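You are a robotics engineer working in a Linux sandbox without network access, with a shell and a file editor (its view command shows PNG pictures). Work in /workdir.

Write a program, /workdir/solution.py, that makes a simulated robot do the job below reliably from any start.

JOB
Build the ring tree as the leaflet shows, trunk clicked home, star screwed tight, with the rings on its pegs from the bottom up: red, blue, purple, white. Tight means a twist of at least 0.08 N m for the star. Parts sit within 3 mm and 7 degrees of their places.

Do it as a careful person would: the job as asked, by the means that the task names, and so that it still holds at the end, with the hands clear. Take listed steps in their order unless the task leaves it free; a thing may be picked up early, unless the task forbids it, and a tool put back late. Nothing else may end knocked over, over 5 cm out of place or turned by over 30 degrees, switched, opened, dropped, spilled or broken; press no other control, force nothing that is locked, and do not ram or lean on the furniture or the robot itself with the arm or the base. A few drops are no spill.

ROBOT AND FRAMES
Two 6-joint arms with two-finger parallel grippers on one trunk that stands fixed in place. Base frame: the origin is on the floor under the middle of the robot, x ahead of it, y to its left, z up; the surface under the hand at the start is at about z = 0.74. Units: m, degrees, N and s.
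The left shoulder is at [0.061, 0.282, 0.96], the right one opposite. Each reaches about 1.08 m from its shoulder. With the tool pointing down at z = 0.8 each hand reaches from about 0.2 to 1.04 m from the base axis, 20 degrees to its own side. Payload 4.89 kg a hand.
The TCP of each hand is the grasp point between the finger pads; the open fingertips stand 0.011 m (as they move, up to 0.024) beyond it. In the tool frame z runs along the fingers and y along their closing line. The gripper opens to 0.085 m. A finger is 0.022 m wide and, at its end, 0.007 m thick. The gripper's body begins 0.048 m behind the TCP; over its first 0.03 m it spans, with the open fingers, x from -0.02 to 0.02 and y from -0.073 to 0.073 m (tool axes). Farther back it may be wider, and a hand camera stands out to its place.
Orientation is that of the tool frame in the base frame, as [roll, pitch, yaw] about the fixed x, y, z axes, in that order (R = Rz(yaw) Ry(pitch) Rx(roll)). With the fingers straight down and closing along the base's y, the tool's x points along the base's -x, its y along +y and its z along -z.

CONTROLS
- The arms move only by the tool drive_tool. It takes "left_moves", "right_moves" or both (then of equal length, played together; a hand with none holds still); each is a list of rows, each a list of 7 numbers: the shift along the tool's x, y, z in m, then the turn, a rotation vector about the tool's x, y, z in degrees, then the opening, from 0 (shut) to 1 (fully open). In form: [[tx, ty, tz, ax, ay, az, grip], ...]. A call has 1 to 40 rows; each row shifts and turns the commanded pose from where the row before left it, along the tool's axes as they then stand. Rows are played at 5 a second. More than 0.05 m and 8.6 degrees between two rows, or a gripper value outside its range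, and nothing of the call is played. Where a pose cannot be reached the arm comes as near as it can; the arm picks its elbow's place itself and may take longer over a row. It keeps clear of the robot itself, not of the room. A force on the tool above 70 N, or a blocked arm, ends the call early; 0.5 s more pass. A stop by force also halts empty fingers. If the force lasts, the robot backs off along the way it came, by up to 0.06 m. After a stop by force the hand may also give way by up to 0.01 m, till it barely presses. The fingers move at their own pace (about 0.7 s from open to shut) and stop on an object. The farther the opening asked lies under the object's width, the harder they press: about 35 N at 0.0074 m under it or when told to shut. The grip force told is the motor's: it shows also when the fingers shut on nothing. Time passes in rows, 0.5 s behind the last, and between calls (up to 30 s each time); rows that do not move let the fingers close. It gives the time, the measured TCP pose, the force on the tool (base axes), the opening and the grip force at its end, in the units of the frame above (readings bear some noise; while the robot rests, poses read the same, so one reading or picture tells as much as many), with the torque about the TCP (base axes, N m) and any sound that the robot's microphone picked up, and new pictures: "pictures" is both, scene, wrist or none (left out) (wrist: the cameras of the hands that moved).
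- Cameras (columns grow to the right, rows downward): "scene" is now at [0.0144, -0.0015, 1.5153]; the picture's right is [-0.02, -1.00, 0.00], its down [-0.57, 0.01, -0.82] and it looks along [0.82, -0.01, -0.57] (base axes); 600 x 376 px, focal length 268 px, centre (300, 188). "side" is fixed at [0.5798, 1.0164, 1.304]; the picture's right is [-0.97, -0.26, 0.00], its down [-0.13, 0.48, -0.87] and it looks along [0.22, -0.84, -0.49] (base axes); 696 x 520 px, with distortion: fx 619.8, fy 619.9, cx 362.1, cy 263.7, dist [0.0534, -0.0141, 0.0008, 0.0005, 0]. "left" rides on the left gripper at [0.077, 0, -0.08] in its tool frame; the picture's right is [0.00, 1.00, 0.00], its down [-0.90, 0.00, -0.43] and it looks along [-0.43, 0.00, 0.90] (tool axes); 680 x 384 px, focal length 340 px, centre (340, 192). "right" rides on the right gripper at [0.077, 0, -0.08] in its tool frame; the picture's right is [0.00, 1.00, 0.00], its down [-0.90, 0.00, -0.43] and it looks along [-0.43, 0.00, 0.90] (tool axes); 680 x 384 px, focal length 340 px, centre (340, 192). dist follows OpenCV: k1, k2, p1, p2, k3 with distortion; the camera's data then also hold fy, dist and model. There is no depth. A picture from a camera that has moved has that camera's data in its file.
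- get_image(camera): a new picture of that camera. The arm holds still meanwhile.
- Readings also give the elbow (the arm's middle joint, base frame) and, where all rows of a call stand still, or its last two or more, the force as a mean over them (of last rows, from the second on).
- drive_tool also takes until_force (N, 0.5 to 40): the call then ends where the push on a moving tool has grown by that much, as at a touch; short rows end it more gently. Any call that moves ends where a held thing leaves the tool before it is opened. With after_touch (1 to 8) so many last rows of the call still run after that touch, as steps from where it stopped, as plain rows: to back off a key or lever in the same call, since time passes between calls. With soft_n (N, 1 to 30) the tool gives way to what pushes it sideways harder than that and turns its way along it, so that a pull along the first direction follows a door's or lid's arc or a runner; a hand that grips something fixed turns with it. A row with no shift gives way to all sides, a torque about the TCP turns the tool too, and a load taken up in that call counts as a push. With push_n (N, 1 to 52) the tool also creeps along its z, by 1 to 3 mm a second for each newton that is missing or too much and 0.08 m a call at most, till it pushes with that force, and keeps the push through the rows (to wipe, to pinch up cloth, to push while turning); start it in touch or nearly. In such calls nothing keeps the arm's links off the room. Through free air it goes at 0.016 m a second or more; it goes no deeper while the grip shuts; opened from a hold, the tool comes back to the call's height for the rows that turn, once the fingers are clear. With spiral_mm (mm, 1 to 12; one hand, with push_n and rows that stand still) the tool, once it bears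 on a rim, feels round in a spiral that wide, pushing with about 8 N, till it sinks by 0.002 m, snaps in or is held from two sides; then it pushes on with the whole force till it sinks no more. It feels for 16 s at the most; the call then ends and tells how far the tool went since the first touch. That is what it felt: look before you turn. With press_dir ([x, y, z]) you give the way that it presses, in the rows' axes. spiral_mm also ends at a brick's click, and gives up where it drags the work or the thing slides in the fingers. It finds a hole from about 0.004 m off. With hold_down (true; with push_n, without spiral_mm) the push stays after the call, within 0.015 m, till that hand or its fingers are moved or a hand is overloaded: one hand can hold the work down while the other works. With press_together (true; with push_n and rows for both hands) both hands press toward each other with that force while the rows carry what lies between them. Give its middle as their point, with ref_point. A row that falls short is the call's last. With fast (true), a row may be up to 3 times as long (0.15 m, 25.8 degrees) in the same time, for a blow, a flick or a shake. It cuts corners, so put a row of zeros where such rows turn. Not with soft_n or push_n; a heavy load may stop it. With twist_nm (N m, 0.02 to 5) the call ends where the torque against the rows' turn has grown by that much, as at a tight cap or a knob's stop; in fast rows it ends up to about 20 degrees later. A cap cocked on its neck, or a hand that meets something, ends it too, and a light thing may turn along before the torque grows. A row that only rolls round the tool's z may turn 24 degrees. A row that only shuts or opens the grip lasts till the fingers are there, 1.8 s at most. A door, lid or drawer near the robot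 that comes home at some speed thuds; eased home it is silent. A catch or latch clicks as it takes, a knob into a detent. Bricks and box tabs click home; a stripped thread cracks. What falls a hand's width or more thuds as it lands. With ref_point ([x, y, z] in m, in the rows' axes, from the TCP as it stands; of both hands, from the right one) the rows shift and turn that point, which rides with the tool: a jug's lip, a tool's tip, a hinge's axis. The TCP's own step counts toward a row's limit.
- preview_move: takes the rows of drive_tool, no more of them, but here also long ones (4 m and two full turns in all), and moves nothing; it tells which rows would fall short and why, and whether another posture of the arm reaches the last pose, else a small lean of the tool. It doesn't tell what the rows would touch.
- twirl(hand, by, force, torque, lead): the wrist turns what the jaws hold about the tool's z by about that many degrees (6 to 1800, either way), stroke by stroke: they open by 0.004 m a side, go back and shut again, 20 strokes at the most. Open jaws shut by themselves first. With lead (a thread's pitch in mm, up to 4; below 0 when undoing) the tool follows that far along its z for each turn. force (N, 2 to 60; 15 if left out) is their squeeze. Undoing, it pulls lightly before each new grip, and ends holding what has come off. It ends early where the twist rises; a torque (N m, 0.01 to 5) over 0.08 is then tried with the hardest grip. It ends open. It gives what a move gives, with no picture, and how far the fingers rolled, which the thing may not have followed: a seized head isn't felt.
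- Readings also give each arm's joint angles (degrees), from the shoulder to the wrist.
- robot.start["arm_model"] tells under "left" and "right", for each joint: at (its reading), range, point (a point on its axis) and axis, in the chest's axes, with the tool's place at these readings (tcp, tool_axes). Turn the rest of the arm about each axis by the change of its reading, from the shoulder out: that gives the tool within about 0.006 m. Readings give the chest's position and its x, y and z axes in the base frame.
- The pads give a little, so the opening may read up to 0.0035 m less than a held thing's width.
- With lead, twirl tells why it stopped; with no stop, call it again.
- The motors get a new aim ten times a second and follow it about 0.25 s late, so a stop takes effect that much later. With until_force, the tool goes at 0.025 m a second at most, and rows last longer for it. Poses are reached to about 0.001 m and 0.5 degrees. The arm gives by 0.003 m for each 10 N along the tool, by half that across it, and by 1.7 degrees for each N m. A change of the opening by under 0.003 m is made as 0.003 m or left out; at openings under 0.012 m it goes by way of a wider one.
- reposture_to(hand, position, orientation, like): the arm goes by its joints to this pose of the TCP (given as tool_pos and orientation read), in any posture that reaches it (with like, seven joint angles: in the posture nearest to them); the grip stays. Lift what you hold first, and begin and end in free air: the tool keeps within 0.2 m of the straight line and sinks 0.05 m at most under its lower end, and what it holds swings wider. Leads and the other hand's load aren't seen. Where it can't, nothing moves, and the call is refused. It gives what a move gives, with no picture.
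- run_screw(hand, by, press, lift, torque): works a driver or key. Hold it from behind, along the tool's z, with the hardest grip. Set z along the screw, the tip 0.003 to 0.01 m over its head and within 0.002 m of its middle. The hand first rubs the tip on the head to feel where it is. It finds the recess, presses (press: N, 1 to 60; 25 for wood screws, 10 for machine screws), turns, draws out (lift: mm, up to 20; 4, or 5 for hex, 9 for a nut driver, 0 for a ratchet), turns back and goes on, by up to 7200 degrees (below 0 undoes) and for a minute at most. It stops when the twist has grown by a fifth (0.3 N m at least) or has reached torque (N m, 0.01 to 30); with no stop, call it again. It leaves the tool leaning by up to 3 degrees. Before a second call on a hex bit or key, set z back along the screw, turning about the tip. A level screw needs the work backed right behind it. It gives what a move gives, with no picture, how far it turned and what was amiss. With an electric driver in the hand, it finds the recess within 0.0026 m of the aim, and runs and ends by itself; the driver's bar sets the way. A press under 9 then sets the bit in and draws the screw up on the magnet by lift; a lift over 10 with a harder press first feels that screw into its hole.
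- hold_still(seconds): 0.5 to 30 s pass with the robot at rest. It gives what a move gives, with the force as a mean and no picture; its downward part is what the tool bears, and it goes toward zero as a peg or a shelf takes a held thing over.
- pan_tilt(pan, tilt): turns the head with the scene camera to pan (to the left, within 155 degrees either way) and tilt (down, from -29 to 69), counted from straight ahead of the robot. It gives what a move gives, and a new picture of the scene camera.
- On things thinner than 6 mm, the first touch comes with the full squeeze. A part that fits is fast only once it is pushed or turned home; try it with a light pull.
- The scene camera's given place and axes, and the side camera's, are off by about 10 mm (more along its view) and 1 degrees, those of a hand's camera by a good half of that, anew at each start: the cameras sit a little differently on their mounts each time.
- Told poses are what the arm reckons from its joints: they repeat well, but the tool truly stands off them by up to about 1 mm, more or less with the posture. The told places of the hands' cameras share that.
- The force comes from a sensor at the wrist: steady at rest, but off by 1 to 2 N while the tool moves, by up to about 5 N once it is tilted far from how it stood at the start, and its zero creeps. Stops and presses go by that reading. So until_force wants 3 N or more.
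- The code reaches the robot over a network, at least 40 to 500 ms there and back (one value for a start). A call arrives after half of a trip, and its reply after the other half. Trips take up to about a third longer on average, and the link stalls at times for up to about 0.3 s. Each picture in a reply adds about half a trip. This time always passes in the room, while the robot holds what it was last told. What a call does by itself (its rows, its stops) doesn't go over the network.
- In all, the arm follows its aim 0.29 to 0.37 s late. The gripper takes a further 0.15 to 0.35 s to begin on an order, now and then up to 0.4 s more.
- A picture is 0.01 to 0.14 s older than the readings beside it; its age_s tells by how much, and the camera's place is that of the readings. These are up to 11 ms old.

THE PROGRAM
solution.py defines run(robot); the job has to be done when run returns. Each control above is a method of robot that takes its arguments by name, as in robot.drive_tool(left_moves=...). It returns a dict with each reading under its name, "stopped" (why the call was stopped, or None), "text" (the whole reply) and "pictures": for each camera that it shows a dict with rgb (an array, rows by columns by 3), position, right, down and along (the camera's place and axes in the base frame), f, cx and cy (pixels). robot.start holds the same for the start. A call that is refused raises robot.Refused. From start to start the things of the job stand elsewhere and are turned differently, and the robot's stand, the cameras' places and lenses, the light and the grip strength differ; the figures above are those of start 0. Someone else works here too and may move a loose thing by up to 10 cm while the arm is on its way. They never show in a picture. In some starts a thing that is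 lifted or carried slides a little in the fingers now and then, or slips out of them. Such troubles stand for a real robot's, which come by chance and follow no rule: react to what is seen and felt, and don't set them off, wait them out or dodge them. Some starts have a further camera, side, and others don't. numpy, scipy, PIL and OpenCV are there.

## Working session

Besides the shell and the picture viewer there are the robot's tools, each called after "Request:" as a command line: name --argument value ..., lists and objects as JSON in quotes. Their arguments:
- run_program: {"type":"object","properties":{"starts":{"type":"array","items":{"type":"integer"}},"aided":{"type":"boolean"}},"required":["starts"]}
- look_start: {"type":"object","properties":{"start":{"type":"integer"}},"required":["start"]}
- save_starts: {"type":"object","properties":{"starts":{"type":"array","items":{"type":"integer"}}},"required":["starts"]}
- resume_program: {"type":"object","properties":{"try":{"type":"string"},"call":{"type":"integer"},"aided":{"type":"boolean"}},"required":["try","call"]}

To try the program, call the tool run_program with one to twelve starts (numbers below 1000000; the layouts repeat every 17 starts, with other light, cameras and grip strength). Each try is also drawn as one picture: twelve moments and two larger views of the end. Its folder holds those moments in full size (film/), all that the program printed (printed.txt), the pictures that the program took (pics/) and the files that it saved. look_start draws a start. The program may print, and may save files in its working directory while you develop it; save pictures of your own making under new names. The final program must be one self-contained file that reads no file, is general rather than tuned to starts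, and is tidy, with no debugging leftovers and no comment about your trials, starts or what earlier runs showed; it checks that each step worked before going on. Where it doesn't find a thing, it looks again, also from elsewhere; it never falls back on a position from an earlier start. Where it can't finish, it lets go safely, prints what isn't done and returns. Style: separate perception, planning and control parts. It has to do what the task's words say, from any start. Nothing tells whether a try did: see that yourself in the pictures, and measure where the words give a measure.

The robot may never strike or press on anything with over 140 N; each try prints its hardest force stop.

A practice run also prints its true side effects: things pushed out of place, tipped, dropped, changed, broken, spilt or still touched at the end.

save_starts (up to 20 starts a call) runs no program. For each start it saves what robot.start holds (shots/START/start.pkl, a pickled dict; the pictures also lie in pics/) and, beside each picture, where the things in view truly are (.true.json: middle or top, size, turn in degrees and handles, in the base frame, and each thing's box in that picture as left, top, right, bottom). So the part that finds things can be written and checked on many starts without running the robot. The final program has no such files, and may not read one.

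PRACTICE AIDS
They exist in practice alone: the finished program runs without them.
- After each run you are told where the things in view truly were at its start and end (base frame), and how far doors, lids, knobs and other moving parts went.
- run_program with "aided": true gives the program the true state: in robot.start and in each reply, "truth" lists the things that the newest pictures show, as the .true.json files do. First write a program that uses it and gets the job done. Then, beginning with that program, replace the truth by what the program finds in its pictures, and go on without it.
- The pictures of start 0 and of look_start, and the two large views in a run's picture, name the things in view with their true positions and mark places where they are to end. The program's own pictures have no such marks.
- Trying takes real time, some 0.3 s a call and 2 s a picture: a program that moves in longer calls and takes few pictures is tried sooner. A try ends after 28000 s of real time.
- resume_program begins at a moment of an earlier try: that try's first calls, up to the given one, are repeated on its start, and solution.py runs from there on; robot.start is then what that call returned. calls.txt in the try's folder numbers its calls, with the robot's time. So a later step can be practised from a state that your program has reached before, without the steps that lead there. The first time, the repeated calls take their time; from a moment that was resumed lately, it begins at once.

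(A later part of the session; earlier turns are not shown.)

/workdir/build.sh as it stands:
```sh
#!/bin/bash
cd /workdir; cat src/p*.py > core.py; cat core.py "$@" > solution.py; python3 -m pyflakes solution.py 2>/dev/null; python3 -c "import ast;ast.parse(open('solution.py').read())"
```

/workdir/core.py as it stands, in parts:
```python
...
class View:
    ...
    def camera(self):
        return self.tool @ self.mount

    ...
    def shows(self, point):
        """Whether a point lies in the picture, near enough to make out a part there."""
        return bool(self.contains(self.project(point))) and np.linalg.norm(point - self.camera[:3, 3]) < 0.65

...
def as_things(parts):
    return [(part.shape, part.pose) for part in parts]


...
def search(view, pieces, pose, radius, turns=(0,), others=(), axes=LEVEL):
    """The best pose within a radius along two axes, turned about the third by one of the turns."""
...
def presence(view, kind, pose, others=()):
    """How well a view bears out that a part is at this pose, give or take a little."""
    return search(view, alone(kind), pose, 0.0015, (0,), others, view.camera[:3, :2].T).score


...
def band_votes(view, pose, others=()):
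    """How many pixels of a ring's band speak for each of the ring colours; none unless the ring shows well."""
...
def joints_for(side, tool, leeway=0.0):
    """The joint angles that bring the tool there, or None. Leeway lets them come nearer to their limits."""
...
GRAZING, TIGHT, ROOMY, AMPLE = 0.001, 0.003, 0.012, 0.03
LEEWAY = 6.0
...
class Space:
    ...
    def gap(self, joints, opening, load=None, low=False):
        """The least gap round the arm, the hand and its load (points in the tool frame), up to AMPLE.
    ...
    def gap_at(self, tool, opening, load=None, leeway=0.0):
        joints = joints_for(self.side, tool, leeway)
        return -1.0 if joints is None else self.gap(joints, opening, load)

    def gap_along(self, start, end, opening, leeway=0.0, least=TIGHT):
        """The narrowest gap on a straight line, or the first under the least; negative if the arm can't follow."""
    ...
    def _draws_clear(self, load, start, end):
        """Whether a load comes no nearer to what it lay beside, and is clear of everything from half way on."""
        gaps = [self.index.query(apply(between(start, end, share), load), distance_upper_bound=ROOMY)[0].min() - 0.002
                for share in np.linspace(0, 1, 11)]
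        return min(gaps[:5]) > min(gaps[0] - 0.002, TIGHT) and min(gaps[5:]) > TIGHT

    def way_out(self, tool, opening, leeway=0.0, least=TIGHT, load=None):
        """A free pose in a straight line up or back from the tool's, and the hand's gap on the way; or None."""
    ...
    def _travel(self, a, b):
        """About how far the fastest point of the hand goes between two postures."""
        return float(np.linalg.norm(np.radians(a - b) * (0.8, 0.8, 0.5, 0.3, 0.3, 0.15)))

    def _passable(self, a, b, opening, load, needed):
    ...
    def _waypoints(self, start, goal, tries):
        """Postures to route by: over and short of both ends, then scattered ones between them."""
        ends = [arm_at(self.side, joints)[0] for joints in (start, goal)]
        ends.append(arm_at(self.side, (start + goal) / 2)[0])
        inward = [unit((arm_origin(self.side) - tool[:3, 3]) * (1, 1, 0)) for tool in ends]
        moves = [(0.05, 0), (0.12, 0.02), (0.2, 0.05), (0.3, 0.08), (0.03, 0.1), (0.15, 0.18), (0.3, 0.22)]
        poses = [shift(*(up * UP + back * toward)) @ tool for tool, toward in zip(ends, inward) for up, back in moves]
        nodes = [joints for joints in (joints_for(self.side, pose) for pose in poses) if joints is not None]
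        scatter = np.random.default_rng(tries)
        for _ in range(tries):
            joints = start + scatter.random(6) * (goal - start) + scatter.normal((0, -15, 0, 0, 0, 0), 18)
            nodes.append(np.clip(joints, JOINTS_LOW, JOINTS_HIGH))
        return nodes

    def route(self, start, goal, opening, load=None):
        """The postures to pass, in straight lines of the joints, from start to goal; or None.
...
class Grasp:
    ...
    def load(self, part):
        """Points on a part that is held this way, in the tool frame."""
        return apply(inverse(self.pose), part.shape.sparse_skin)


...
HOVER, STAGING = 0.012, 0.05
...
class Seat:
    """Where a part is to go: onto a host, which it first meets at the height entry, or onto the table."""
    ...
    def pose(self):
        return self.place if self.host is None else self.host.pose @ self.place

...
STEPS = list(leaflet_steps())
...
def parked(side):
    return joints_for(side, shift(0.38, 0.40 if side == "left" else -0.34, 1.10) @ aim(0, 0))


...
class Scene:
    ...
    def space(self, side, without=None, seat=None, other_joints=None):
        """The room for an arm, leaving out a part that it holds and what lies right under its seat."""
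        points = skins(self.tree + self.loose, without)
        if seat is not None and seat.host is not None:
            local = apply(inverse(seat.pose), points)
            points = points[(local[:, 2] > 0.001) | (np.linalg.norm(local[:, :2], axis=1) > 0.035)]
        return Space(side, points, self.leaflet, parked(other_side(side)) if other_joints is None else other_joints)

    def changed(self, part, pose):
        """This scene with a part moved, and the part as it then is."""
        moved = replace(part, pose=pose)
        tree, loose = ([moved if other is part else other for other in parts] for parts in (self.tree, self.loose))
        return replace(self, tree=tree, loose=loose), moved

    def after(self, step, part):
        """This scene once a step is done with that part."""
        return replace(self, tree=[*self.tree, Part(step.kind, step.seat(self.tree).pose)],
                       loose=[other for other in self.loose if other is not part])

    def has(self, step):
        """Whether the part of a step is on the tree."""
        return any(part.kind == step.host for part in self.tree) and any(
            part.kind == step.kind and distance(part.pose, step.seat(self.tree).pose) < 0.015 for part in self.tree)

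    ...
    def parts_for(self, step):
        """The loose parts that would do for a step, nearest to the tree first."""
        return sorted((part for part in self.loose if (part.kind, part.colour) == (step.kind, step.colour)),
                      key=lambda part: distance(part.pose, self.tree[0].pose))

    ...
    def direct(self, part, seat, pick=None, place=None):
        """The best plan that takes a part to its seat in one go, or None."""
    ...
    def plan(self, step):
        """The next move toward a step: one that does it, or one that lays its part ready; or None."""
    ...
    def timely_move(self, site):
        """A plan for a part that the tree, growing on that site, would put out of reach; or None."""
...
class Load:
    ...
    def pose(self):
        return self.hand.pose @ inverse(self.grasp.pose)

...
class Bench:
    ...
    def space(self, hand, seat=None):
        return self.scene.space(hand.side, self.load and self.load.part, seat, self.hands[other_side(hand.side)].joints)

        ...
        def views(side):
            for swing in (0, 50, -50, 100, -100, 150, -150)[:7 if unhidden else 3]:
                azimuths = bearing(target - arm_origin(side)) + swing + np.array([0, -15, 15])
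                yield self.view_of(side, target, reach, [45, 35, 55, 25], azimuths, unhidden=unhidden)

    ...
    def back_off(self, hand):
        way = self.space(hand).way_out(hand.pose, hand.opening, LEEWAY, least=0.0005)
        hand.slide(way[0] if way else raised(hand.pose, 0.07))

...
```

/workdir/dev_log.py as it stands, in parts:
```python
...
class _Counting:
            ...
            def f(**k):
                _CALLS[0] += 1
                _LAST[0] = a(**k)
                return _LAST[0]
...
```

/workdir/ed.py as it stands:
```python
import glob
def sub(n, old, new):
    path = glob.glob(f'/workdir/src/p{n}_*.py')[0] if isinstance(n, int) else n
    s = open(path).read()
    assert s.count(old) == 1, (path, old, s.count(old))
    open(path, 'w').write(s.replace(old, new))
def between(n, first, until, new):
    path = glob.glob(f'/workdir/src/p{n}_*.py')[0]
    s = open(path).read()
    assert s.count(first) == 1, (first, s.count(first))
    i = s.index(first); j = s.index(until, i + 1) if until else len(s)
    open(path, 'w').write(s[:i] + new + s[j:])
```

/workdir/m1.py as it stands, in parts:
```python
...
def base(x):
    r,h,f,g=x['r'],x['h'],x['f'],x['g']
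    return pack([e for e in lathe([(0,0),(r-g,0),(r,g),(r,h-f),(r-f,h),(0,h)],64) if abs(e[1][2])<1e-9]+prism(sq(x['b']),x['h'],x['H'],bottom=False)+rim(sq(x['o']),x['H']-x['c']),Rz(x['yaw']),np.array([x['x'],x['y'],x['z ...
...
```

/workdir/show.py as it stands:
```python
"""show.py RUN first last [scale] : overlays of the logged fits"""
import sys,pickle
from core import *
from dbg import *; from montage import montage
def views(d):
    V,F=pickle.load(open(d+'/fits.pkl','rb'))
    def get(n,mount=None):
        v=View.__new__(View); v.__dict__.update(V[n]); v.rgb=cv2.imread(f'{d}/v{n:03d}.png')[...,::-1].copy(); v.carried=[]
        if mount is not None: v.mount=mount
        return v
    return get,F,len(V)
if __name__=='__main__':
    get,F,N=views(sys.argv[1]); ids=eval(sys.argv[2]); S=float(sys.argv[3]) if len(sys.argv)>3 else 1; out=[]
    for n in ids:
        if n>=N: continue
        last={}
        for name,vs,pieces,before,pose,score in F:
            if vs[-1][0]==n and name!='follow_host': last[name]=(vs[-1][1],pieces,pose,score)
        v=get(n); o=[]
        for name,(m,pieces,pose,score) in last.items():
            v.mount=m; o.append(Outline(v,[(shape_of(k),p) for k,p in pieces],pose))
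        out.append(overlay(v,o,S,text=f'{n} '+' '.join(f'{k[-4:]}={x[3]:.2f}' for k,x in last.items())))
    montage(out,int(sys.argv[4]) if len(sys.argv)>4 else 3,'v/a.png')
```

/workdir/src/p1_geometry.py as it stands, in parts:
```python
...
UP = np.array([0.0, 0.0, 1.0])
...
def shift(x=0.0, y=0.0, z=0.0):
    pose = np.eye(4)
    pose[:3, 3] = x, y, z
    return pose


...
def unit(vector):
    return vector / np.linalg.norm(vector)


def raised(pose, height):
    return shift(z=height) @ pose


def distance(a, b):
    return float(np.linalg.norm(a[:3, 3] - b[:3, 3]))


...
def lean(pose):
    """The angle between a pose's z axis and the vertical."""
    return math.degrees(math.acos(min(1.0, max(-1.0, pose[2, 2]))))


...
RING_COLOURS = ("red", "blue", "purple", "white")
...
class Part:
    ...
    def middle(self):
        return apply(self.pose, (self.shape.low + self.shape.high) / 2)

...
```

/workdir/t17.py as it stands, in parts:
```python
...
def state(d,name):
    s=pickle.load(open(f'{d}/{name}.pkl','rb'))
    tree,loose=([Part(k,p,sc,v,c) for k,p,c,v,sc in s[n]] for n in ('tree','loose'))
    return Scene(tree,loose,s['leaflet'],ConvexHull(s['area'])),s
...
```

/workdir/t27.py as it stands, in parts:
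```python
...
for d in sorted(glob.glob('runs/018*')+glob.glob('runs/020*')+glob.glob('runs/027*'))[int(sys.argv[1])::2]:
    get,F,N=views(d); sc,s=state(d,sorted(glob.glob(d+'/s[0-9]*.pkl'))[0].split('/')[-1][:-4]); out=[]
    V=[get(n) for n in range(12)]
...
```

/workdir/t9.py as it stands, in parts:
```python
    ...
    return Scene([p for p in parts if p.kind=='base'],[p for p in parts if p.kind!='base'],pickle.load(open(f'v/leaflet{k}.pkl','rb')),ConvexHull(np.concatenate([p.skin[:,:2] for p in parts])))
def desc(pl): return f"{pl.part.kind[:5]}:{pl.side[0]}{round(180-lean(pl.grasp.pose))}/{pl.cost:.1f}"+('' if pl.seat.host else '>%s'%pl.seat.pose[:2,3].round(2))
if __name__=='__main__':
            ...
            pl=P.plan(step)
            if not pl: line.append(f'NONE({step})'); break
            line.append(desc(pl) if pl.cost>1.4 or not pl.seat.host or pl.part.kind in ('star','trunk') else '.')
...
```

```bash
cd /workdir; cat > t32.py <<'E'
"""whole-job plan + routes offline from the first state of runs"""
from t17 import *
import glob
def desc(pl): return f"{pl.part.kind[:5]}:{pl.side[0]}{round(180-lean(pl.grasp.pose))}/{pl.cost:.1f}"+('' if pl.seat.host else '>%s'%pl.seat.pose[:2,3].round(2))
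def routes(P,pl,at,line):
    if pl.drags: return
    side=pl.side; o=pl.grasp.opening
    a=joints_for(side,pl.approach,LEEWAY)
    t=time.time()
    r1=P.space(side).route(at.get(side,parked(side)),a,o)
    seat=pl.seat.pose@pl.turned@pl.grasp.pose
    sp=P.space(side,pl.part)
    r2=sp.route(a,joints_for(side,raised(seat,pl.seat.entry+STAGING),LEEWAY),pl.grasp.width,pl.grasp.load(pl.part))
    Q=P.changed(pl.part,pl.seat.pose@pl.turned)[0]; sq=Q.space(side)
    w=sq.way_out(seat,o,LEEWAY,least=0.0005); e=joints_for(side,w[0] if w else raised(seat,.07),18)
    r3=e is not None and sq.route(e,parked(side),o)
    at.clear(); at[side]=e if e is not None else parked(side)
    T[0]+=time.time()-t; T[1]+=sum(len(r)-1 for r in (r1,r2,r3) if r); T[2]+=3
    if not (r1 and r2 and r3 and w): line.append('NOROUTE%s'%[bool(x) for x in (r1,r2,w,r3)])
for d in sys.argv[1:]:
    P,s=state(d,sorted(glob.glob(d+'/s[0-9]*.pkl'))[0].split('/')[-1][:-4]); t=time.time(); line=[]; base=P.tree[0]; at={}; T=[0,0,0]
    site=P.site(); print(d,int(d.split('start')[1])%17,base.middle[:2].round(3),site is not None and site[:2,3].round(3),end=' ')
    if site is None: continue
    for _ in range(6):
        pl=P.timely_move(site)
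        if not pl: break
        line.append('PRE '+desc(pl)); routes(P,pl,at,line); pl.part.pose=pl.seat.pose
    if distance(site,base.pose)>.001:
        pl=P.direct(base,Seat('base',site)); line.append(desc(pl) if pl else 'NOBASE'); routes(P,pl,at,line)
    base.pose=site
    for step in STEPS:
        for _ in range(4):
            pl=P.plan(step)
            if not pl: line.append(f'NONE({step})'); break
            line.append(desc(pl)+'D'*pl.drags if pl.cost>1.9 or not pl.seat.host else '.'); routes(P,pl,at,line)
            if pl.seat.host: break
            pl.part.pose=pl.seat.pose
        P=P.after(step,pl.part if pl else P.parts_for(step)[0])
    print('t',round(time.time()-t),'route t %.0f segs %.1f'%(T[0],T[1]/T[2]),' '.join(line),flush=True)
E
export OMP_NUM_THREADS=1; (python3 t32.py runs/027_* runs/028_start52 > /tmp/a.txt 2>&1 &  python3 t32.py $(ls -d runs/028_* | tail -9) > /tmp/b.txt 2>&1; wait); cat /tmp/a.txt /tmp/b.txt | cut -c1-420
```

```text
runs/027_start34 0 [0.78  0.177] [0.78  0.177] t 41 route t 12 segs 1.5 PRE star:l124/6.0>[ 0.75 -0.18] . . NOROUTE[True, True, True, False] . NOROUTE[False, True, True, True] . . . NOROUTE[True, True, True, False] long :l0/2.5>[0.74 0.47] . . . . . . . . . . . . . star:r61/2.8>[ 0.71 -0.14] .
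runs/027_start36 2 [0.875 0.196] [0.825 0.228] t 38 route t 12 segs 1.4 base:l0/0.1>[0.82 0.23] . . NOROUTE[True, True, True, False] . NOROUTE[False, True, True, True] . . . . NOROUTE[False, True, True, False] . NOROUTE[False, True, True, True] . . . . . . . . . . . star:r99/5.1>[ 0.72 -0.02] star:r61/3.1>[0.7 0. ] .
runs/027_start38 4 [0.724 0.181] [0.724 0.181] t 32 route t 10 segs 1.4 . . NOROUTE[True, True, True, False] . . . . NOROUTE[True, True, True, False] . . . . . . . . . . . . . star:r61/2.6>[ 0.7 -0.1] .
runs/027_start41 7 [ 0.942 -0.006] [ 0.755 -0.052] t 38 route t 10 segs 1.3 PRE trunk:l68/2.2>[0.58 0.25] base:r35/0.6>[ 0.75 -0.05] . . NOROUTE[True, True, True, False] . NOROUTE[False, True, True, True] . . . . . . . . . . . . . . . . star:l74/5.2>[0.72 0.22] star:l61/2.9>[0.69 0.2 ] .
runs/027_start43 9 [0.657 0.221] [0.657 0.221] t 36 route t 12 segs 1.4 . . NOROUTE[True, True, True, False] longe:l40/4.7 NOROUTE[False, True, True, True] . . . NOROUTE[True, True, True, False] . . . . . . . . . . . . . star:l99/5.2>[ 0.72 -0.06] star:r61/2.8>[ 0.71 -0.09] .
runs/027_start46 12 [0.903 0.14 ] [0.806 0.158] t 32 route t 10 segs 1.3 base:l0/0.4>[0.81 0.16] . . NOROUTE[True, True, True, False] . . . . NOROUTE[True, True, True, False] . . . . . . . . . . . . . star:r99/5.0>[ 0.72 -0.09] star:r61/3.0>[ 0.7  -0.07] .
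runs/027_start48 14 [0.901 0.104] [0.802 0.144] t 34 route t 13 segs 1.5 PRE ring:r0/1.1>[ 0.76 -0.08] base:l20/0.4>[0.8  0.14] . . NOROUTE[True, True, True, False] . . . . NOROUTE[True, True, True, False] . NOROUTE[False, True, True, True] . . . . . ring:r55/2.7 . . . . . . star:r61/2.9>[ 0.7  -0.14] .
runs/027_start49 15 [0.842 0.214] [0.842 0.214] t 29 route t 10 segs 1.6 . . . NOROUTE[False, True, True, True] . . . long :l40/2.0 . NOROUTE[False, True, True, True] . . . . . . . . . . . star:r61/3.3>[ 0.69 -0.02] .
runs/028_start52 1 [0.764 0.246] [0.764 0.246] t 27 route t 9 segs 1.6 . . NOROUTE[True, True, True, False] . NOROUTE[False, True, True, True] . . . . NOROUTE[False, True, True, True] . . . . . . . . . . . . star:r51/2.8>[ 0.7  -0.01] .
runs/028_start53 2 [0.876 0.196] [0.824 0.211] t 36 route t 9 segs 1.6 base:l0/0.1>[0.82 0.21] . . . . . . . . . . . . . . . . . . . star:r99/5.1>[ 0.72 -0.04] star:r61/3.1>[ 0.7  -0.01] .
runs/028_start54 3 [0.849 0.237] [0.849 0.237] t 26 route t 11 segs 1.7 . . NOROUTE[True, True, True, False] . NOROUTE[False, True, True, True] . . . . . . . . . . . . . . . . star:r61/3.5>[0.7  0.01] .
runs/028_start56 5 [0.763 0.246] [0.763 0.246] t 28 route t 9 segs 1.5 . . NOROUTE[True, True, True, False] . NOROUTE[False, True, True, True] . . . NOROUTE[True, True, True, False] long :l15/2.0 . . . . . . . . . . . . star:r61/2.8>[ 0.7  -0.08] .
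runs/028_start57 6 [0.766 0.21 ] [0.766 0.21 ] t 37 route t 10 segs 1.5 . . NOROUTE[True, True, True, False] . . . . . NOROUTE[False, True, True, True] . . . . . . . . . . . . star:r51/2.9>[ 0.71 -0.15] .
runs/028_start59 8 [0.867 0.207] [0.822 0.206] t 35 route t 11 segs 1.6 base:l0/0.0>[0.82 0.21] . . NOROUTE[True, True, True, False] . NOROUTE[False, True, True, True] . . . . NOROUTE[False, True, True, True] . . . . . . . . . . . . star:r99/5.0>[ 0.69 -0.18] star:r61/3.1>[ 0.7  -0.15] .
runs/028_start61 10 [0.743 0.158] [0.743 0.158] t 41 route t 11 segs 1.5 . . NOROUTE[True, True, True, False] . NOROUTE[False, True, True, True] . . . NOROUTE[True, True, True, False] . . . . . . . . . . . . . star:r99/4.7>[ 0.72 -0.11] star:r61/2.7>[ 0.69 -0.09] .
runs/028_start62 11 [0.77  0.014] [0.754 0.047] t 32 route t 12 segs 1.5 base:l0/0.0>[0.75 0.05] . . NOROUTE[True, True, True, False] . NOROUTE[False, True, True, True] . . . . . . . . . . . . . . . . star:r61/3.6>[ 0.71 -0.21] .
runs/028_start64 13 [0.801 0.281] [0.801 0.281] t 34 route t 11 segs 1.6 PRE ring:l15/1.4>[0.7  0.11] . . NOROUTE[True, True, True, False] . NOROUTE[False, True, True, True] . . . NOROUTE[True, True, True, False] . NOROUTE[False, True, True, True] . . . . . . . . . . . . star:r61/2.7>[ 0.7  -0.08] .
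runs/028_start67 16 [0.847 0.302] [0.847 0.302] t 38 route t 14 segs 1.8 . . . NOROUTE[False, True, True, True] . . . . . . . . . ring:l55/2.5 . . . . . . star:l99/4.6>[0.72 0.06] star:l61/2.9>[0.7  0.09] .
```

```bash
cd /workdir; python3 - <<'E'
from ed import *
between(3, "    def route(", "            nodes = [start, goal]", '''    def route(self, start, goal, opening, load=None):
        """The postures to pass, in straight lines of the joints, from start to goal; or None.

        The gap may be narrow only near an end at which it is so, and has to widen from there.
        """
        ends = [(joints, 0.8 * max(0.0, self.gap(joints, opening, load))) for joints in (start, goal)]
        for tries, wide in ((0, 0.02), (0, 0.009), (60, 0.009)):
            def needed(joints):
                return min(wide, *(gap + 0.06 * self._travel(end, joints) for end, gap in ends))

''')
E
./build.sh dev_log.py; export OMP_NUM_THREADS=1; (python3 t32.py runs/027_* runs/028_start52 > /tmp/a.txt 2>&1 &  python3 t32.py $(ls -d runs/028_* | tail -9) > /tmp/b.txt 2>&1; wait); cat /tmp/a.txt /tmp/b.txt | cut -c1-420 | sed 's/ \. / /g; s/ \. / /g'
```

```text
runs/027_start34 0 [0.78  0.177] [0.78  0.177] t 38 route t 10 segs 1.6 PRE star:l124/6.0>[ 0.75 -0.18] . long :l0/2.5>[0.74 0.47] . . . star:r61/2.8>[ 0.71 -0.14] .
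runs/027_start36 2 [0.875 0.196] [0.825 0.228] t 37 route t 11 segs 1.6 base:l0/0.1>[0.82 0.23] . . . . star:r99/5.1>[ 0.72 -0.02] star:r61/3.1>[0.7 0. ] .
runs/027_start38 4 [0.724 0.181] [0.724 0.181] t 28 route t 8 segs 1.4 . . . . star:r61/2.6>[ 0.7 -0.1] .
runs/027_start41 7 [ 0.942 -0.006] [ 0.755 -0.052] t 36 route t 9 segs 1.4 PRE trunk:l68/2.2>[0.58 0.25] base:r35/0.6>[ 0.75 -0.05] . . . . star:l74/5.2>[0.72 0.22] star:l61/2.9>[0.69 0.2 ] .
runs/027_start43 9 [0.657 0.221] [0.657 0.221] t 35 route t 11 segs 1.5 longe:l40/4.7 NOROUTE[False, True, True, True] . . . . star:l99/5.2>[ 0.72 -0.06] star:r61/2.8>[ 0.71 -0.09] .
runs/027_start46 12 [0.903 0.14 ] [0.806 0.158] t 28 route t 8 segs 1.4 base:l0/0.4>[0.81 0.16] . . . . star:r99/5.0>[ 0.72 -0.09] star:r61/3.0>[ 0.7  -0.07] .
runs/027_start48 14 [0.901 0.104] [0.802 0.144] t 34 route t 13 segs 1.6 PRE ring:r0/1.1>[ 0.76 -0.08] base:l20/0.4>[0.8  0.14] . . . ring:r55/2.7 . star:r61/2.9>[ 0.7  -0.14] .
runs/027_start49 15 [0.842 0.214] [0.842 0.214] t 29 route t 10 segs 1.6 . long :l40/2.0 . . . star:r61/3.3>[ 0.69 -0.02] .
runs/028_start52 1 [0.764 0.246] [0.764 0.246] t 29 route t 10 segs 1.7 . . . . star:r51/2.8>[ 0.7  -0.01] .
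runs/028_start53 2 [0.876 0.196] [0.824 0.211] t 36 route t 9 segs 1.6 base:l0/0.1>[0.82 0.21] . . . . star:r99/5.1>[ 0.72 -0.04] star:r61/3.1>[ 0.7  -0.01] .
runs/028_start54 3 [0.849 0.237] [0.849 0.237] t 28 route t 11 segs 1.8 . . . . star:r61/3.5>[0.7  0.01] .
runs/028_start56 5 [0.763 0.246] [0.763 0.246] t 26 route t 8 segs 1.6 . long :l15/2.0 . . . star:r61/2.8>[ 0.7  -0.08] .
runs/028_start57 6 [0.766 0.21 ] [0.766 0.21 ] t 33 route t 9 segs 1.5 . . . . star:r51/2.9>[ 0.71 -0.15] .
runs/028_start59 8 [0.867 0.207] [0.822 0.206] t 34 route t 10 segs 1.6 base:l0/0.0>[0.82 0.21] . . . . star:r99/5.0>[ 0.69 -0.18] star:r61/3.1>[ 0.7  -0.15] .
runs/028_start61 10 [0.743 0.158] [0.743 0.158] t 36 route t 9 segs 1.6 . . . . star:r99/4.7>[ 0.72 -0.11] star:r61/2.7>[ 0.69 -0.09] .
runs/028_start62 11 [0.77  0.014] [0.754 0.047] t 33 route t 12 segs 1.6 base:l0/0.0>[0.75 0.05] . . . . star:r61/3.6>[ 0.71 -0.21] .
runs/028_start64 13 [0.801 0.281] [0.801 0.281] t 34 route t 10 segs 1.7 PRE ring:l15/1.4>[0.7  0.11] . . . . star:r61/2.7>[ 0.7  -0.08] .
runs/028_start67 16 [0.847 0.302] [0.847 0.302] t 39 route t 14 segs 1.8 . . . ring:l55/2.5 . star:l99/4.6>[0.72 0.06] star:l61/2.9>[0.7  0.09] .
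```

```bash
cd /workdir; python3 - <<'E'
from ed import *
sub(3, '''for up, back in moves]
''', '''for up, back in moves]
        poses += [tool @ shift(z=-back) for tool in ends[:2] for back in (0.04, 0.09)]
''')
sub(3, '"""Postures to route by: over and short of both ends, then scattered ones between them."""', '"""Postures to route by: over, short of and behind both ends, then scattered ones between them."""')
E
./build.sh dev_log.py; export OMP_NUM_THREADS=1; (python3 t32.py runs/027_start43 runs/020_start2[358] runs/018_start1* > /tmp/a.txt 2>&1 &  python3 t32.py runs/020_start3* runs/020_start27 runs/018_start2* > /tmp/b.txt 2>&1; wait); cat /tmp/a.txt /tmp/b.txt | cut -c1-420 | sed 's/ \. / /g; s/ \. / /g'; cat t23.py
```

```text
runs/027_start43 9 [0.657 0.221] [0.657 0.221] t 43 route t 14 segs 1.5 longe:l40/4.7 NOROUTE[False, True, True, True] . . . . star:l99/5.2>[ 0.72 -0.06] star:r61/2.8>[ 0.71 -0.09] .
runs/020_start23 6 [0.769 0.211] [0.769 0.211] t 38 route t 11 segs 1.5 . . . . star:r61/2.7>[ 0.7  -0.15] .
runs/020_start25 8 [0.87  0.207] [0.822 0.204] t 37 route t 12 segs 1.7 base:l0/0.0>[0.82 0.2 ] . . . . star:r99/5.0>[ 0.69 -0.19] star:r61/3.1>[ 0.7  -0.16] .
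runs/020_start28 11 [0.769 0.014] [0.769 0.014] t 35 route t 13 segs 1.6 . . . . star:r51/4.5>[0.71 0.26] .
runs/018_start17 0 [0.78  0.177] [0.78  0.177] t 39 route t 12 segs 1.6 PRE star:l124/6.3>[ 0.75 -0.18] . long :l0/2.5>[0.74 0.47] . . . star:r61/3.1>[ 0.71 -0.14] .
runs/018_start19 2 [0.877 0.196] [0.825 0.228] t 39 route t 12 segs 1.6 base:l0/0.1>[0.83 0.23] . . . . star:r99/5.1>[ 0.72 -0.02] star:r61/3.1>[0.71 0.  ] .
runs/020_start30 13 [0.8  0.28] [0.8  0.28] t 41 route t 14 segs 1.7 PRE ring:l15/1.4>[0.71 0.1 ] . . . . star:r61/2.8>[ 0.7  -0.08] .
runs/020_start33 16 [0.847 0.301] [0.847 0.301] t 39 route t 13 segs 1.9 . . . ring:l55/2.5 . star:l99/4.6>[0.72 0.06] star:l61/2.9>[0.7  0.09] .
runs/020_start27 10 [0.742 0.158] [0.742 0.158] t 43 route t 12 segs 1.6 . . . . star:r99/4.7>[ 0.72 -0.11] star:r61/2.7>[ 0.69 -0.09] .
runs/018_start20 3 [0.849 0.238] [0.849 0.238] t 27 route t 11 segs 1.8 . . . . star:r61/3.5>[0.7  0.01] .
runs/018_start21 4 [0.722 0.18 ] [0.722 0.18 ] t 31 route t 10 segs 1.4 . . . . star:r61/2.7>[ 0.7 -0.1] .
"""Monte Carlo of landings: t23.py seed count [kinds regex] ; prints the cases with no plan"""
from t17 import *
import glob,re
runs=['020_start25','020_start28','020_start30','018_start19','018_start20','020_start33']
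states=[(r,f.split('/')[-1][:-4]) for r in runs for f in sorted(glob.glob(f'runs/{r}/s[0-9]*.pkl'))]
def case(seed):
    rng=np.random.default_rng(seed)
    while True:
        r,n=states[rng.integers(len(states))]; sc,_=state('runs/'+r,n)
        step=next((st for st in STEPS if not sc.has(st)),None)
        if step and sc.parts_for(step) and re.search(PAT,step.kind) and len(sc.tree)+len(sc.loose)==21: break
    part=sc.parts_for(step)[0]; kind=part.kind; base=sc.tree[0]; u=rng.random()
    att={'ring':turn('x',90*(u<.25)),'bead':turn('x',90*(u<.7)),'star':lying('star') if u<.6 else turn('y',75.9) if u<.9 else np.eye(4),'trunk':lying('trunk')}.get(kind,turn('x',0 if u<.6 else 118.6 if u<.8 and kind!='top bough' else 90))
    rest=laid(kind,turn('z',rng.uniform(0,360))@att)
    idx=cKDTree(np.concatenate([p.skin for p in sc.tree+sc.loose if p is not part])); toL=inverse(sc.leaflet@turn('y',LEAFLET_LEAN))
    def free(xy):
        P=apply(on_table(*xy)@rest,part.shape.skin); l=apply(toL,P)
        return idx.query(P)[0].min()>.002 and np.linalg.norm(xy-base.middle[:2])>.07 and not np.any((l[:,0]>-.001)&(np.abs(l[:,1])<.23))
    while True:
        a=part.middle[:2]+(base.middle-part.middle)[:2]*rng.uniform(0,.8)
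        if not free(a): 
            if rng.random()<.02: return case(seed+100000)
            continue
        d=unit(unit((base.middle-part.middle)[:2])*.7+rng.normal(size=2)); far=rng.exponential(.12 if kind in WHEELS else .03)
        for _ in range(int(far/.002)):
            if not free(a+.002*d): break
            a=a+.002*d
        if a[0]>.51 and a[0]<1.14: break
    part.pose=on_table(*a)@rest
    # the twin of a ring or bead is used up already
    if kind in WHEELS: 
        for p in sc.parts_for(step):
            if p is not part: p.colour='x'
    return sc,step,part,'%d %s %s lean %.0f at %s base %.0f leaflet %.0f other %.0f'%(seed,r[-2:],str(step),lean(part.pose),part.middle[:2].round(2),1000*(np.linalg.norm(part.skin[:,:2]-base.middle[:2],axis=1).min()-.07),-1000*apply(toL,part.skin)[:,0].max(),1000*idx.query(part.skin)[0].min())
def solve(sc,step,part):
    for k in range(4):
        pl=sc.plan(step)
        if not pl: return False
        if pl.seat.host: return True
        pl.part.pose=on_table(*pl.seat.pose[:2,3])@lying(pl.part.kind) if pl.seat.tips and not pl.drags else pl.seat.pose
    return False
PAT=os.environ.get('PAT','') if (os:=__import__('os')) else ''
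if __name__=='__main__':
    seeds=eval(sys.argv[1]); bad=Counter(); tot=Counter()
    for seed in seeds:
        sc,step,part,text=case(seed); t=time.time(); ok=solve(sc,step,part); k=part.kind.split()[-1]; tot[k]+=1
        if not ok: bad[k]+=1; print(text,'t%.0f'%(time.time()-t),flush=True)
    print('bad',dict(bad),'of',dict(tot))
```

```bash
cd /workdir; cat > t33.py <<'E'
from t17 import *
import glob
d='runs/027_start43'
P,s=state(d,sorted(glob.glob(d+'/s[0-9]*.pkl'))[0].split('/')[-1][:-4]); P.tree[0].pose=P.site()
for step in STEPS[:2]:
    pl=P.plan(step); P=P.after(step,pl.part)
seat=pl.seat.pose@pl.turned@pl.grasp.pose; side=pl.side; sq=P.space(side)
w=sq.way_out(seat,pl.grasp.opening,LEEWAY,least=0.0005); e=joints_for(side,w[0],18); print(side,e,w,sq.gap(e,pl.grasp.opening))
pl=P.plan(STEPS[2]); o=pl.grasp.opening; a=joints_for(side,pl.approach,LEEWAY); print(pl.side,a,pl.approach,o, sq.gap(a,o), sq.gap(e,o))
print(sq.route(e,parked(side),o)); print(sq.route(parked(side),a,o))
for j in sq._waypoints(e,a,0): print(j.round(), '%.3f'%sq.gap(j,o), sq._passable(e,j,o,None,lambda j:.009), sq._passable(j,a,o,None,lambda j:.009))
E
python3 t33.py; grep -n "PICK\|TROUBLE" runs/027_start43/log.txt | head -8
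```

```text
left [  5.451  23.978 125.268 189.218  88.351  -1.966] (array([[-0.759,  0.139,  0.637,  0.649],
       [ 0.107,  0.99 , -0.09 ,  0.222],
       [-0.643,  0.   , -0.766,  0.89 ],
       [ 0.   ,  0.   ,  0.   ,  1.   ]]), 0.008587812853467137) 0.013819364053302783
left [-24.449  64.152  51.886 152.38   71.995 -22.789] [[-0.764  0.075  0.641  1.013]
 [ 0.057  0.997 -0.048  0.624]
 [-0.643 -0.    -0.766  0.847]
 [ 0.     0.     0.     1.   ]] 0.0344 0.03 0.007437821796888053
None
[array([-21.128, -28.172, 117.098,  88.926,  90.   , -21.128]), array([-24.449,  64.152,  51.886, 152.38 ,  71.995, -22.789])]
[  5.  17. 124. 181.  88.  -2.] 0.007 False False
[  5.   7. 123. 170.  88.  -2.] 0.016 False False
[  4.  -4. 120. 156.  87.  -3.] 0.030 False True
[  3. -13. 112. 139.  87.  -4.] 0.030 False True
[  2.   9. 140. 189.  86.  -5.] 0.030 False False
[ -3. -23. 142. 159.  83.  -9.] 0.030 False True
[ -7. -37. 125. 127.  80. -12.] 0.030 False True
[-24.  61.  51. 148.  72. -23.] 0.030 False True
[-25.  53.  54. 144.  72. -23.] 0.030 False True
[-25.  45.  58. 139.  72. -23.] 0.030 False True
[-26.  38.  55. 129.  71. -24.] 0.030 False True
[-26.  49.  78. 163.  71. -24.] 0.030 False True
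[-28.  30.  91. 156.  70. -26.] 0.030 False True
[-29.  18.  86. 138.  69. -27.] 0.030 False True
[ -9.  40.  87. 165.  80. -12.] 0.030 False True
[-10.  32.  88. 159.  80. -13.] 0.030 False True
[-10.  24.  89. 150.  80. -13.] 0.030 False True
[-11.  16.  84. 138.  79. -14.] 0.030 False True
[-12.  31. 107. 176.  79. -14.] 0.030 False True
[-14.  11. 115. 163.  77. -16.] 0.030 False True
[-16.  -4. 106. 139.  76. -17.] 0.030 False True
[  5.  17. 128. 186.  88.  -2.] 0.011 False False
[  5.   8. 132. 180.  88.  -2.] 0.030 False False
[-25.  58.  59. 153.  71. -24.] 0.030 False True
[-27.  51.  66. 153.  71. -25.] 0.030 False True
15:  65.1 PICK trunk [ 0.623 -0.149] right tilt 45 cam low at [-0.02 -0.    0.1 ] cost 0.7 to base call 27
44: 158.3 PICK bead [0.889 0.308] left tilt 40 cam low at [-0.008  0.     0.031] cost 0.7 to trunk call 54
65: 210.0 PICK longest bough [1.013 0.525] left tilt 40 cam low at [-0.098 -0.008  0.037] cost 4.7 to trunk call 71
87: 278.8 PICK red ring [ 0.744 -0.04 ] left tilt 0 cam low at [-0.     0.     0.026] cost 0.0 to longest bough call 96
107: 316.6 PICK red ring [ 0.919 -0.13 ] right tilt 15 cam low at [-0.004  0.     0.028] cost 0.3 to longest bough call 110
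131: 357.4 PICK bead [0.939 0.068] right tilt 40 cam low at [-0.008  0.     0.031] cost 0.7 to trunk call 127
152: 405.6 PICK long bough [0.947 0.393] left tilt 28 cam low at [-0.031  0.     0.028] cost 1.3 to trunk call 144
174: 476.2 PICK blue ring [0.834 0.199] left tilt 15 cam low at [-0.004  0.     0.028] cost 0.4 to long bough call 172
```

```bash
cd /workdir; python3 - <<'E'
from ed import *
between(3, "    def way_out(", "                gap = self.gap_along(tool, end", '''    def way_out(self, tool, opening, leeway=0.0, least=TIGHT, load=None):
        """A pose straight up or back from the tool's, with room to shut the fingers, and the gap on the way; or None."""
        for direction in (UP, UP - tool[:3, 2], -tool[:3, 2])[2 * (abs(tool[2, 1]) > 0.3):]:
            end = shift(*(0.07 * unit(direction))) @ tool
            if (self.gap_at(end, opening, load, leeway) >= ROOMY and self.gap_at(end, 0.0, leeway=leeway) >= ROOMY
                    and (load is None or self._draws_clear(load, tool, end))):
''')
E
./build.sh dev_log.py; export OMP_NUM_THREADS=1; (python3 t32.py runs/027_* runs/028_start52 > /tmp/a.txt 2>&1 &  python3 t32.py $(ls -d runs/028_* | tail -9) > /tmp/b.txt 2>&1; wait); cat /tmp/a.txt /tmp/b.txt | cut -c1-420 | sed 's/ \. / /g; s/ \. / /g'
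```

```text
runs/027_start34 0 [0.78  0.177] [0.78  0.177] t 47 route t 13 segs 1.4 PRE star:l124/6.0>[ 0.75 -0.18] . long :l0/2.5>[0.74 0.47] . . . star:r61/2.8>[ 0.71 -0.14] NOROUTE[True, True, False, True] .
runs/027_start36 2 [0.875 0.196] [0.825 0.228] t 42 route t 12 segs 1.5 base:l0/0.1>[0.82 0.23] . . . . star:r99/5.1>[ 0.72 -0.02] star:r61/3.1>[0.7 0. ] .
runs/027_start38 4 [0.724 0.181] [0.724 0.181] t 36 route t 10 segs 1.3 . . . . star:r61/2.6>[ 0.7 -0.1] .
runs/027_start41 7 [ 0.942 -0.006] [ 0.755 -0.052] t 43 route t 11 segs 1.3 PRE trunk:l68/2.2>[0.58 0.25] base:r35/0.6>[ 0.75 -0.05] . . . . star:l74/5.2>[0.72 0.22] star:l61/2.9>[0.69 0.2 ] .
runs/027_start43 9 [0.657 0.221] [0.657 0.221] t 49 route t 16 segs 1.4 longe:l40/4.7 . . . . star:l99/5.2>[ 0.72 -0.06] star:r61/2.8>[ 0.71 -0.09] .
runs/027_start46 12 [0.903 0.14 ] [0.806 0.158] t 44 route t 13 segs 1.3 base:l0/0.4>[0.81 0.16] . . . . star:r99/5.0>[ 0.72 -0.09] star:r61/3.0>[ 0.7  -0.07] .
runs/027_start48 14 [0.901 0.104] [0.802 0.144] t 45 route t 18 segs 1.5 PRE ring:r0/1.1>[ 0.76 -0.08] base:l20/0.4>[0.8  0.14] . . . ring:r55/2.7 . star:r61/2.9>[ 0.7  -0.14] NOROUTE[True, True, False, True] .
runs/027_start49 15 [0.842 0.214] [0.842 0.214] t 37 route t 11 segs 1.5 . . . . star:r61/3.3>[ 0.69 -0.02] .
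runs/028_start52 1 [0.764 0.246] [0.764 0.246] t 37 route t 12 segs 1.5 . . . . star:r51/2.8>[ 0.7  -0.01] .
runs/028_start53 2 [0.876 0.196] [0.824 0.211] t 43 route t 11 segs 1.5 base:l0/0.1>[0.82 0.21] . . . . star:r99/5.1>[ 0.72 -0.04] star:r61/3.1>[ 0.7  -0.01] .
runs/028_start54 3 [0.849 0.237] [0.849 0.237] t 27 route t 10 segs 1.7 . . . . star:r61/3.5>[0.7  0.01] .
runs/028_start56 5 [0.763 0.246] [0.763 0.246] t 35 route t 11 segs 1.5 . long :l15/2.0 . . . star:r61/2.8>[ 0.7  -0.08] .
runs/028_start57 6 [0.766 0.21 ] [0.766 0.21 ] t 42 route t 11 segs 1.5 . . . . star:r51/2.9>[ 0.71 -0.15] .
runs/028_start59 8 [0.867 0.207] [0.822 0.206] t 42 route t 13 segs 1.6 base:l0/0.0>[0.82 0.21] . . . . star:r99/5.0>[ 0.69 -0.18] star:r61/3.1>[ 0.7  -0.15] .
runs/028_start61 10 [0.743 0.158] [0.743 0.158] t 54 route t 14 segs 1.5 . . . . star:r99/4.7>[ 0.72 -0.11] star:r61/2.7>[ 0.69 -0.09] .
runs/028_start62 11 [0.77  0.014] [0.754 0.047] t 41 route t 16 segs 1.5 base:l0/0.0>[0.75 0.05] . . . . star:r61/3.6>[ 0.71 -0.21] NOROUTE[True, True, False, True] .
runs/028_start64 13 [0.801 0.281] [0.801 0.281] t 44 route t 13 segs 1.6 PRE ring:l15/1.4>[0.7  0.11] . . . . star:r61/2.7>[ 0.7  -0.08] .
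runs/028_start67 16 [0.847 0.302] [0.847 0.302] t 47 route t 15 segs 1.8 . . . ring:l55/2.5 . star:l99/4.6>[0.72 0.06] star:l61/2.9>[0.7  0.09] .
```

```bash
cd /workdir; python3 - <<'E'
from ed import *
between(3, "    def way_out(", "            if (self.gap_at(end", '''    def way_out(self, tool, opening, leeway=0.0, least=TIGHT, load=None, lengths=(0.07,)):
        """A pose straight up or back from the tool's, with room to shut the fingers, and the gap on the way; or None."""
        directions = (UP, UP - tool[:3, 2], -tool[:3, 2])[2 * (abs(tool[2, 1]) > 0.3):]
        for length, direction in itertools.product(lengths, directions):
            end = shift(*(length * unit(direction))) @ tool
''')
sub(6, "way_out(hand.pose, hand.opening, LEEWAY, least=0.0005)", "way_out(hand.pose, hand.opening, LEEWAY, least=0.0005, lengths=(0.07, 0.1))")
sub('t32.py', "LEEWAY,least=0.0005)", "LEEWAY,least=0.0005,lengths=(.07,.1))")
E
./build.sh dev_log.py; export OMP_NUM_THREADS=1; (python3 t32.py runs/027_start34 runs/027_start48 runs/028_start62 > /tmp/a.txt 2>&1 &  python3 t23.py "range(60)" > /tmp/b.txt 2>&1; wait); cat /tmp/a.txt /tmp/b.txt | cut -c1-420 | sed 's/ \. / /g; s/ \. / /g'
```

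```text
runs/027_start34 0 [0.78  0.177] [0.78  0.177] t 52 route t 14 segs 1.4 PRE star:l124/6.0>[ 0.75 -0.18] . long :l0/2.5>[0.74 0.47] . . . star:r61/2.8>[ 0.71 -0.14] .
runs/027_start48 14 [0.901 0.104] [0.802 0.144] t 44 route t 18 segs 1.5 PRE ring:r0/1.1>[ 0.76 -0.08] base:l20/0.4>[0.8  0.14] . . . ring:r55/2.7 . star:r61/2.9>[ 0.7  -0.14] .
runs/028_start62 11 [0.77  0.014] [0.754 0.047] t 42 route t 15 segs 1.5 base:l0/0.0>[0.75 0.05] . . . . star:r61/3.6>[ 0.71 -0.21] .
22 20 top bough on the trunk lean 0 at [0.79 0.32] base 10 leaflet 159 other 10 t7
bad {'bough': 1} of {'ring': 15, 'bead': 17, 'bough': 13, 'star': 14, 'trunk': 1}
```

```bash
cd /workdir; python3 - <<'E'
import glob,re
for d in sorted(glob.glob('runs/02[78]_*')):
    L=open(d+'/log.txt').read().split('\n')
    # presence lines after the last Tz-tight
    idx=[i for i,l in enumerate(L) if 'PICK star' in l and 'to trunk' in l]
    if not idx: continue
    out=[]
    for l in L[idx[-1]:]:
        m=re.search(r'presence (ring|star) (v\d+) (\S+) *(\[.*\])?',l)
        if m: out.append(f"{m[1][0]}{m[2][1:]}:{m[3]}"+(('/'+'%.0f'%max(map(float,m[4].strip('[]').split()))) if m[4] else ''))
        if 'SURVEY' in l: break
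    print(d[5:],' '.join(out[2:]))
E
```

```text
027_start34 r186:0.60/1 r186:0.59/2 r186:0.78/0 r186:0.00/0 r187:0.26/2 r188:0.74/2 r186:0.74/3 r186:0.77/2 r186:0.00/0 r187:0.00/0 r188:0.82/5 r186:0.77/4 s186:0.67
027_start36 r190:0.57/2 r190:0.63/1 r190:0.82/1 r190:0.72/2 r190:0.75/2 r190:0.70/3 r190:0.32/0 r191:0.66/5 r190:0.76/4 s190:0.69
027_start38 r180:0.67/2 r180:0.65/1 r180:0.82/1 r180:0.74/2 r180:0.75/3 r180:0.73/2 r180:0.61/0 r180:0.76/4 s180:0.69
027_start41 r163:0.65/2 r163:0.58/2 r163:0.72/1 r163:0.12/0 r164:0.66/2 r163:0.70/3 r163:0.77/3 r163:0.00/0 r164:0.78/5 r163:0.71/4 s163:0.79
027_start43 r127:0.66/1 r127:0.65/1 r127:0.70/1 r127:0.77/2 r127:0.81/3 r127:0.77/1 r127:0.08/0 r128:0.00/0 r129:0.83/5 r127:0.81/4 s127:0.72
027_start46 r147:0.61/1 r147:0.55/1 r147:0.69/1 r147:0.78/2 r147:0.72/2 r147:0.69/3 r147:0.29/0 r148:0.00/0 r149:0.78/5 r147:0.66/4 s147:0.69
027_start48 r135:0.64/1 r135:0.62/1 r135:0.79/0 r135:0.00/0 r136:0.60/2 r135:0.77/3 r135:0.79/3 r135:0.00/0 r136:0.06/0 r137:0.66/5 r135:0.75/4 s135:0.84
027_start49 r127:0.59/0 r127:0.00/0 r128:0.00/0 r129:0.54/0 r127:0.73/2 r127:0.81/2 r127:0.40/4 r127:0.71/1 r127:0.79/5 r127:0.77/5 s127:0.71
028_start52 r127:0.58/1 r127:0.59/2 r127:0.72/1 r127:0.64/2 r127:0.68/3 r127:0.68/3 r127:0.12/0 r128:0.00/0 r129:0.79/5 r127:0.74/4 s127:0.88
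028_start53 r148:0.59/1 r148:0.61/1 r148:0.72/1 r148:0.70/2 r148:0.74/3 r148:0.77/3 r148:0.12/0 r149:0.59/5 r148:0.66/4 s148:0.65
028_start54 r144:0.78/1 r144:0.63/0 r144:0.73/2 r144:0.69/2 r144:0.74/2 r144:0.69/3 r144:0.64/5 r144:0.74/4 s144:0.62
028_start56 r128:0.64/2 r128:0.70/2 r128:0.72/1 r128:0.62/2 r128:0.76/4 r128:0.73/3 r128:0.00/0 r129:0.00/0 r130:0.78/5 r128:0.75/4 s128:0.70
028_start57 r138:0.39/0 r138:0.32/0 r139:0.29/0 r140:0.00/0 r141:0.14/0 r142:0.04/0 r143:0.27/0 r138:0.74/1 r138:0.46/1 r138:0.48/0 r138:0.80/3 r138:0.00/0 r139:0.00/0 r140:0.81/5 r138:0.74/4 s138:0.84
028_start59 r160:0.58/1 r160:0.49/2 r160:0.71/1 r160:0.00/0 r161:0.32/0 r162:0.70/2 r160:0.73/3 r160:0.73/3 r160:0.00/0 r161:0.00/0 r162:0.78/5 r160:0.72/4 s160:0.68
028_start61 r158:0.62/1 r158:0.58/1 r158:0.63/1 r158:0.21/0 r159:0.00/0 r160:0.71/2 r158:0.76/3 r158:0.75/3 r158:0.00/0 r159:0.00/0 r160:0.70/5 r158:0.70/4 s158:0.67
028_start62 r131:0.69/1 r131:0.66/2 r131:0.77/1 r131:0.00/0 r132:0.63/2 r131:0.70/3 r131:0.76/3 r131:0.00/0 r132:0.06/0 r133:0.47/3 r131:0.78/4 s131:0.63
028_start64 r132:0.63/1 r132:0.63/1 r132:0.77/1 r132:0.00/0 r133:0.47/1 r132:0.81/3 r132:0.80/3 r132:0.00/0 r133:0.00/0 r134:0.84/5 r132:0.78/4 s132:0.85
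```

```bash
cd /workdir; cat > t34.py <<'E'
"""presence and colour votes of seated rings vs empty pegs, over all views of runs"""
from t17 import *
import glob,re
rows=[]
for d in sys.argv[1:]:
    get,F,N=views(d); L=open(d+'/log.txt').read().split('\n')
    call={int(m[1]):int(m[2]) for l in L if (m:=re.search(r'look . v(\d+) call (\d+)',l))}
    S=sorted(int(f.split('/s')[-1][:-4]) for f in glob.glob(d+'/s[0-9]*.pkl'))
    for n in range(N):
        if get(n).__dict__.get('carried'): continue
        nxt=[s for s in S if s>=call[n]]; prv=[s for s in S if s<call[n]]
        rel=any(re.search(r'presence (ring|\w+ bough) v%d '%n,l) for l in L) and call[n] in S
        last=not nxt and any(re.search(r'presence ring v%d '%n,l) for l in L)
        if not (rel or last): continue
        sc,_=state(d,'s%03d'%(nxt[0] if nxt else prv[-1])); v=get(n)
        for st in STEPS:
            if st.kind!='ring' or not any(p.kind==st.host for p in sc.tree): continue
            pose=st.seat(sc.tree).pose; has=sc.has(st)
            if not v.shows(pose[:3,3]): continue
            others=as_things([p for p in sc.tree if not (p.kind=='ring' and distance(p.pose,pose)<.01)])
            r=np.linalg.norm(v.camera[:3,3]-pose[:3,3]); votes=band_votes(v,pose,others); k=RING_COLOURS.index(st.colour)
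            rows.append((d,n,st.colour,st.level,has,last,r,presence(v,'ring',pose,others),votes[k],votes.sum()))
pickle.dump(rows,open('/tmp/r%s.pkl'%sys.argv[1][5:8],'wb'))
E
export OMP_NUM_THREADS=1; (python3 t34.py runs/027_* & python3 t34.py $(ls -d runs/028_* | grep -v "57\|67"); wait); python3 - <<'E'
import pickle,numpy as np
R=pickle.load(open('/tmp/r027.pkl','rb'))+pickle.load(open('/tmp/r028.pkl','rb'))
for c in ('red','blue','purple','white'):
    E=[r for r in R if r[2]==c and not r[4]]
    print(c,'empty n',len(E),'top presence',[(round(r[7],2),round(float(r[8]),1),round(float(r[6]),2)) for r in sorted(E,key=lambda r:-r[7])[:6]],'top votes',[round(float(r[8]),1) for r in sorted(E,key=lambda r:-r[8])[:5]])
    for lo,hi in ((0,.16),(.16,.27),(.27,.6)):
        S=[r for r in R if r[2]==c and r[4] and lo<r[6]<hi and r[7]>.33 and 'start36' not in r[0]]
        if S: print('   seated',lo,len(S),'pres',np.percentile([r[7] for r in S],[0,5,50]).round(2),'votes',np.percentile([r[8] for r in S],[0,5,25,50]).round(1),'share',np.percentile([r[8]/(r[9]+1e-9) for r in S],[0,5,25,50]).round(2))
E
```

```text
red empty n 23 top presence [(0.67, 0.0, 0.27), (0.49, 0.0, 0.26), (0.39, 0.0, 0.27), (0.39, 0.0, 0.34), (0.37, 0.0, 0.27), (0.34, 0.0, 0.3)] top votes [0.0, 0.0, 0.0, 0.0, 0.0]
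   seated 0.16 98 pres [0.35 0.39 0.59] votes [0.  0.  1.8 6.2] share [0. 0. 1. 1.]
   seated 0.27 199 pres [0.33 0.53 0.64] votes [0.  0.  0.8 1.4] share [0. 0. 1. 1.]
blue empty n 40 top presence [(0.66, 0.0, 0.31), (0.64, 0.0, 0.29), (0.62, 0.0, 0.26), (0.58, 0.0, 0.25), (0.57, 0.0, 0.24), (0.54, 0.0, 0.22)] top votes [0.0, 0.0, 0.0, 0.0, 0.0]
   seated 0 4 pres [0.62 0.64 0.81] votes [10.5 10.6 10.7 11.3] share [1. 1. 1. 1.]
   seated 0.16 118 pres [0.37 0.43 0.72] votes [0.  0.  2.  3.2] share [0.   0.   0.8  0.97]
   seated 0.27 105 pres [0.36 0.5  0.74] votes [0.  0.  0.5 1.1] share [0.   0.2  0.5  0.77]
purple empty n 39 top presence [(0.72, 0.0, 0.23), (0.71, 0.0, 0.24), (0.71, 0.0, 0.25), (0.71, 0.0, 0.25), (0.68, 0.0, 0.25), (0.63, 0.0, 0.23)] top votes [0.0, 0.0, 0.0, 0.0, 0.0]
   seated 0.16 133 pres [0.35 0.45 0.67] votes [0.  0.  2.4 3. ] share [0.   0.   0.79 0.9 ]
   seated 0.27 77 pres [0.39 0.57 0.74] votes [0.6 1.8 2.5 2.9] share [0.27 0.8  0.89 0.94]
white empty n 37 top presence [(0.28, 0.0, 0.2), (0.24, 0.0, 0.21), (0.22, 0.0, 0.19), (0.2, 0.0, 0.2), (0.19, 0.0, 0.22), (0.14, 0.0, 0.2)] top votes [0.0, 0.0, 0.0, 0.0, 0.0]
   seated 0 4 pres [0.6  0.61 0.63] votes [0.  0.  0.  6.7] share [0.  0.  0.  0.5]
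   seated 0.16 94 pres [0.51 0.56 0.68] votes [1.7 2.3 3.1 4.2] share [1. 1. 1. 1.]
   seated 0.27 33 pres [0.34 0.44 0.76] votes [0.  2.9 4.4 4.5] share [0. 1. 1. 1.]
```

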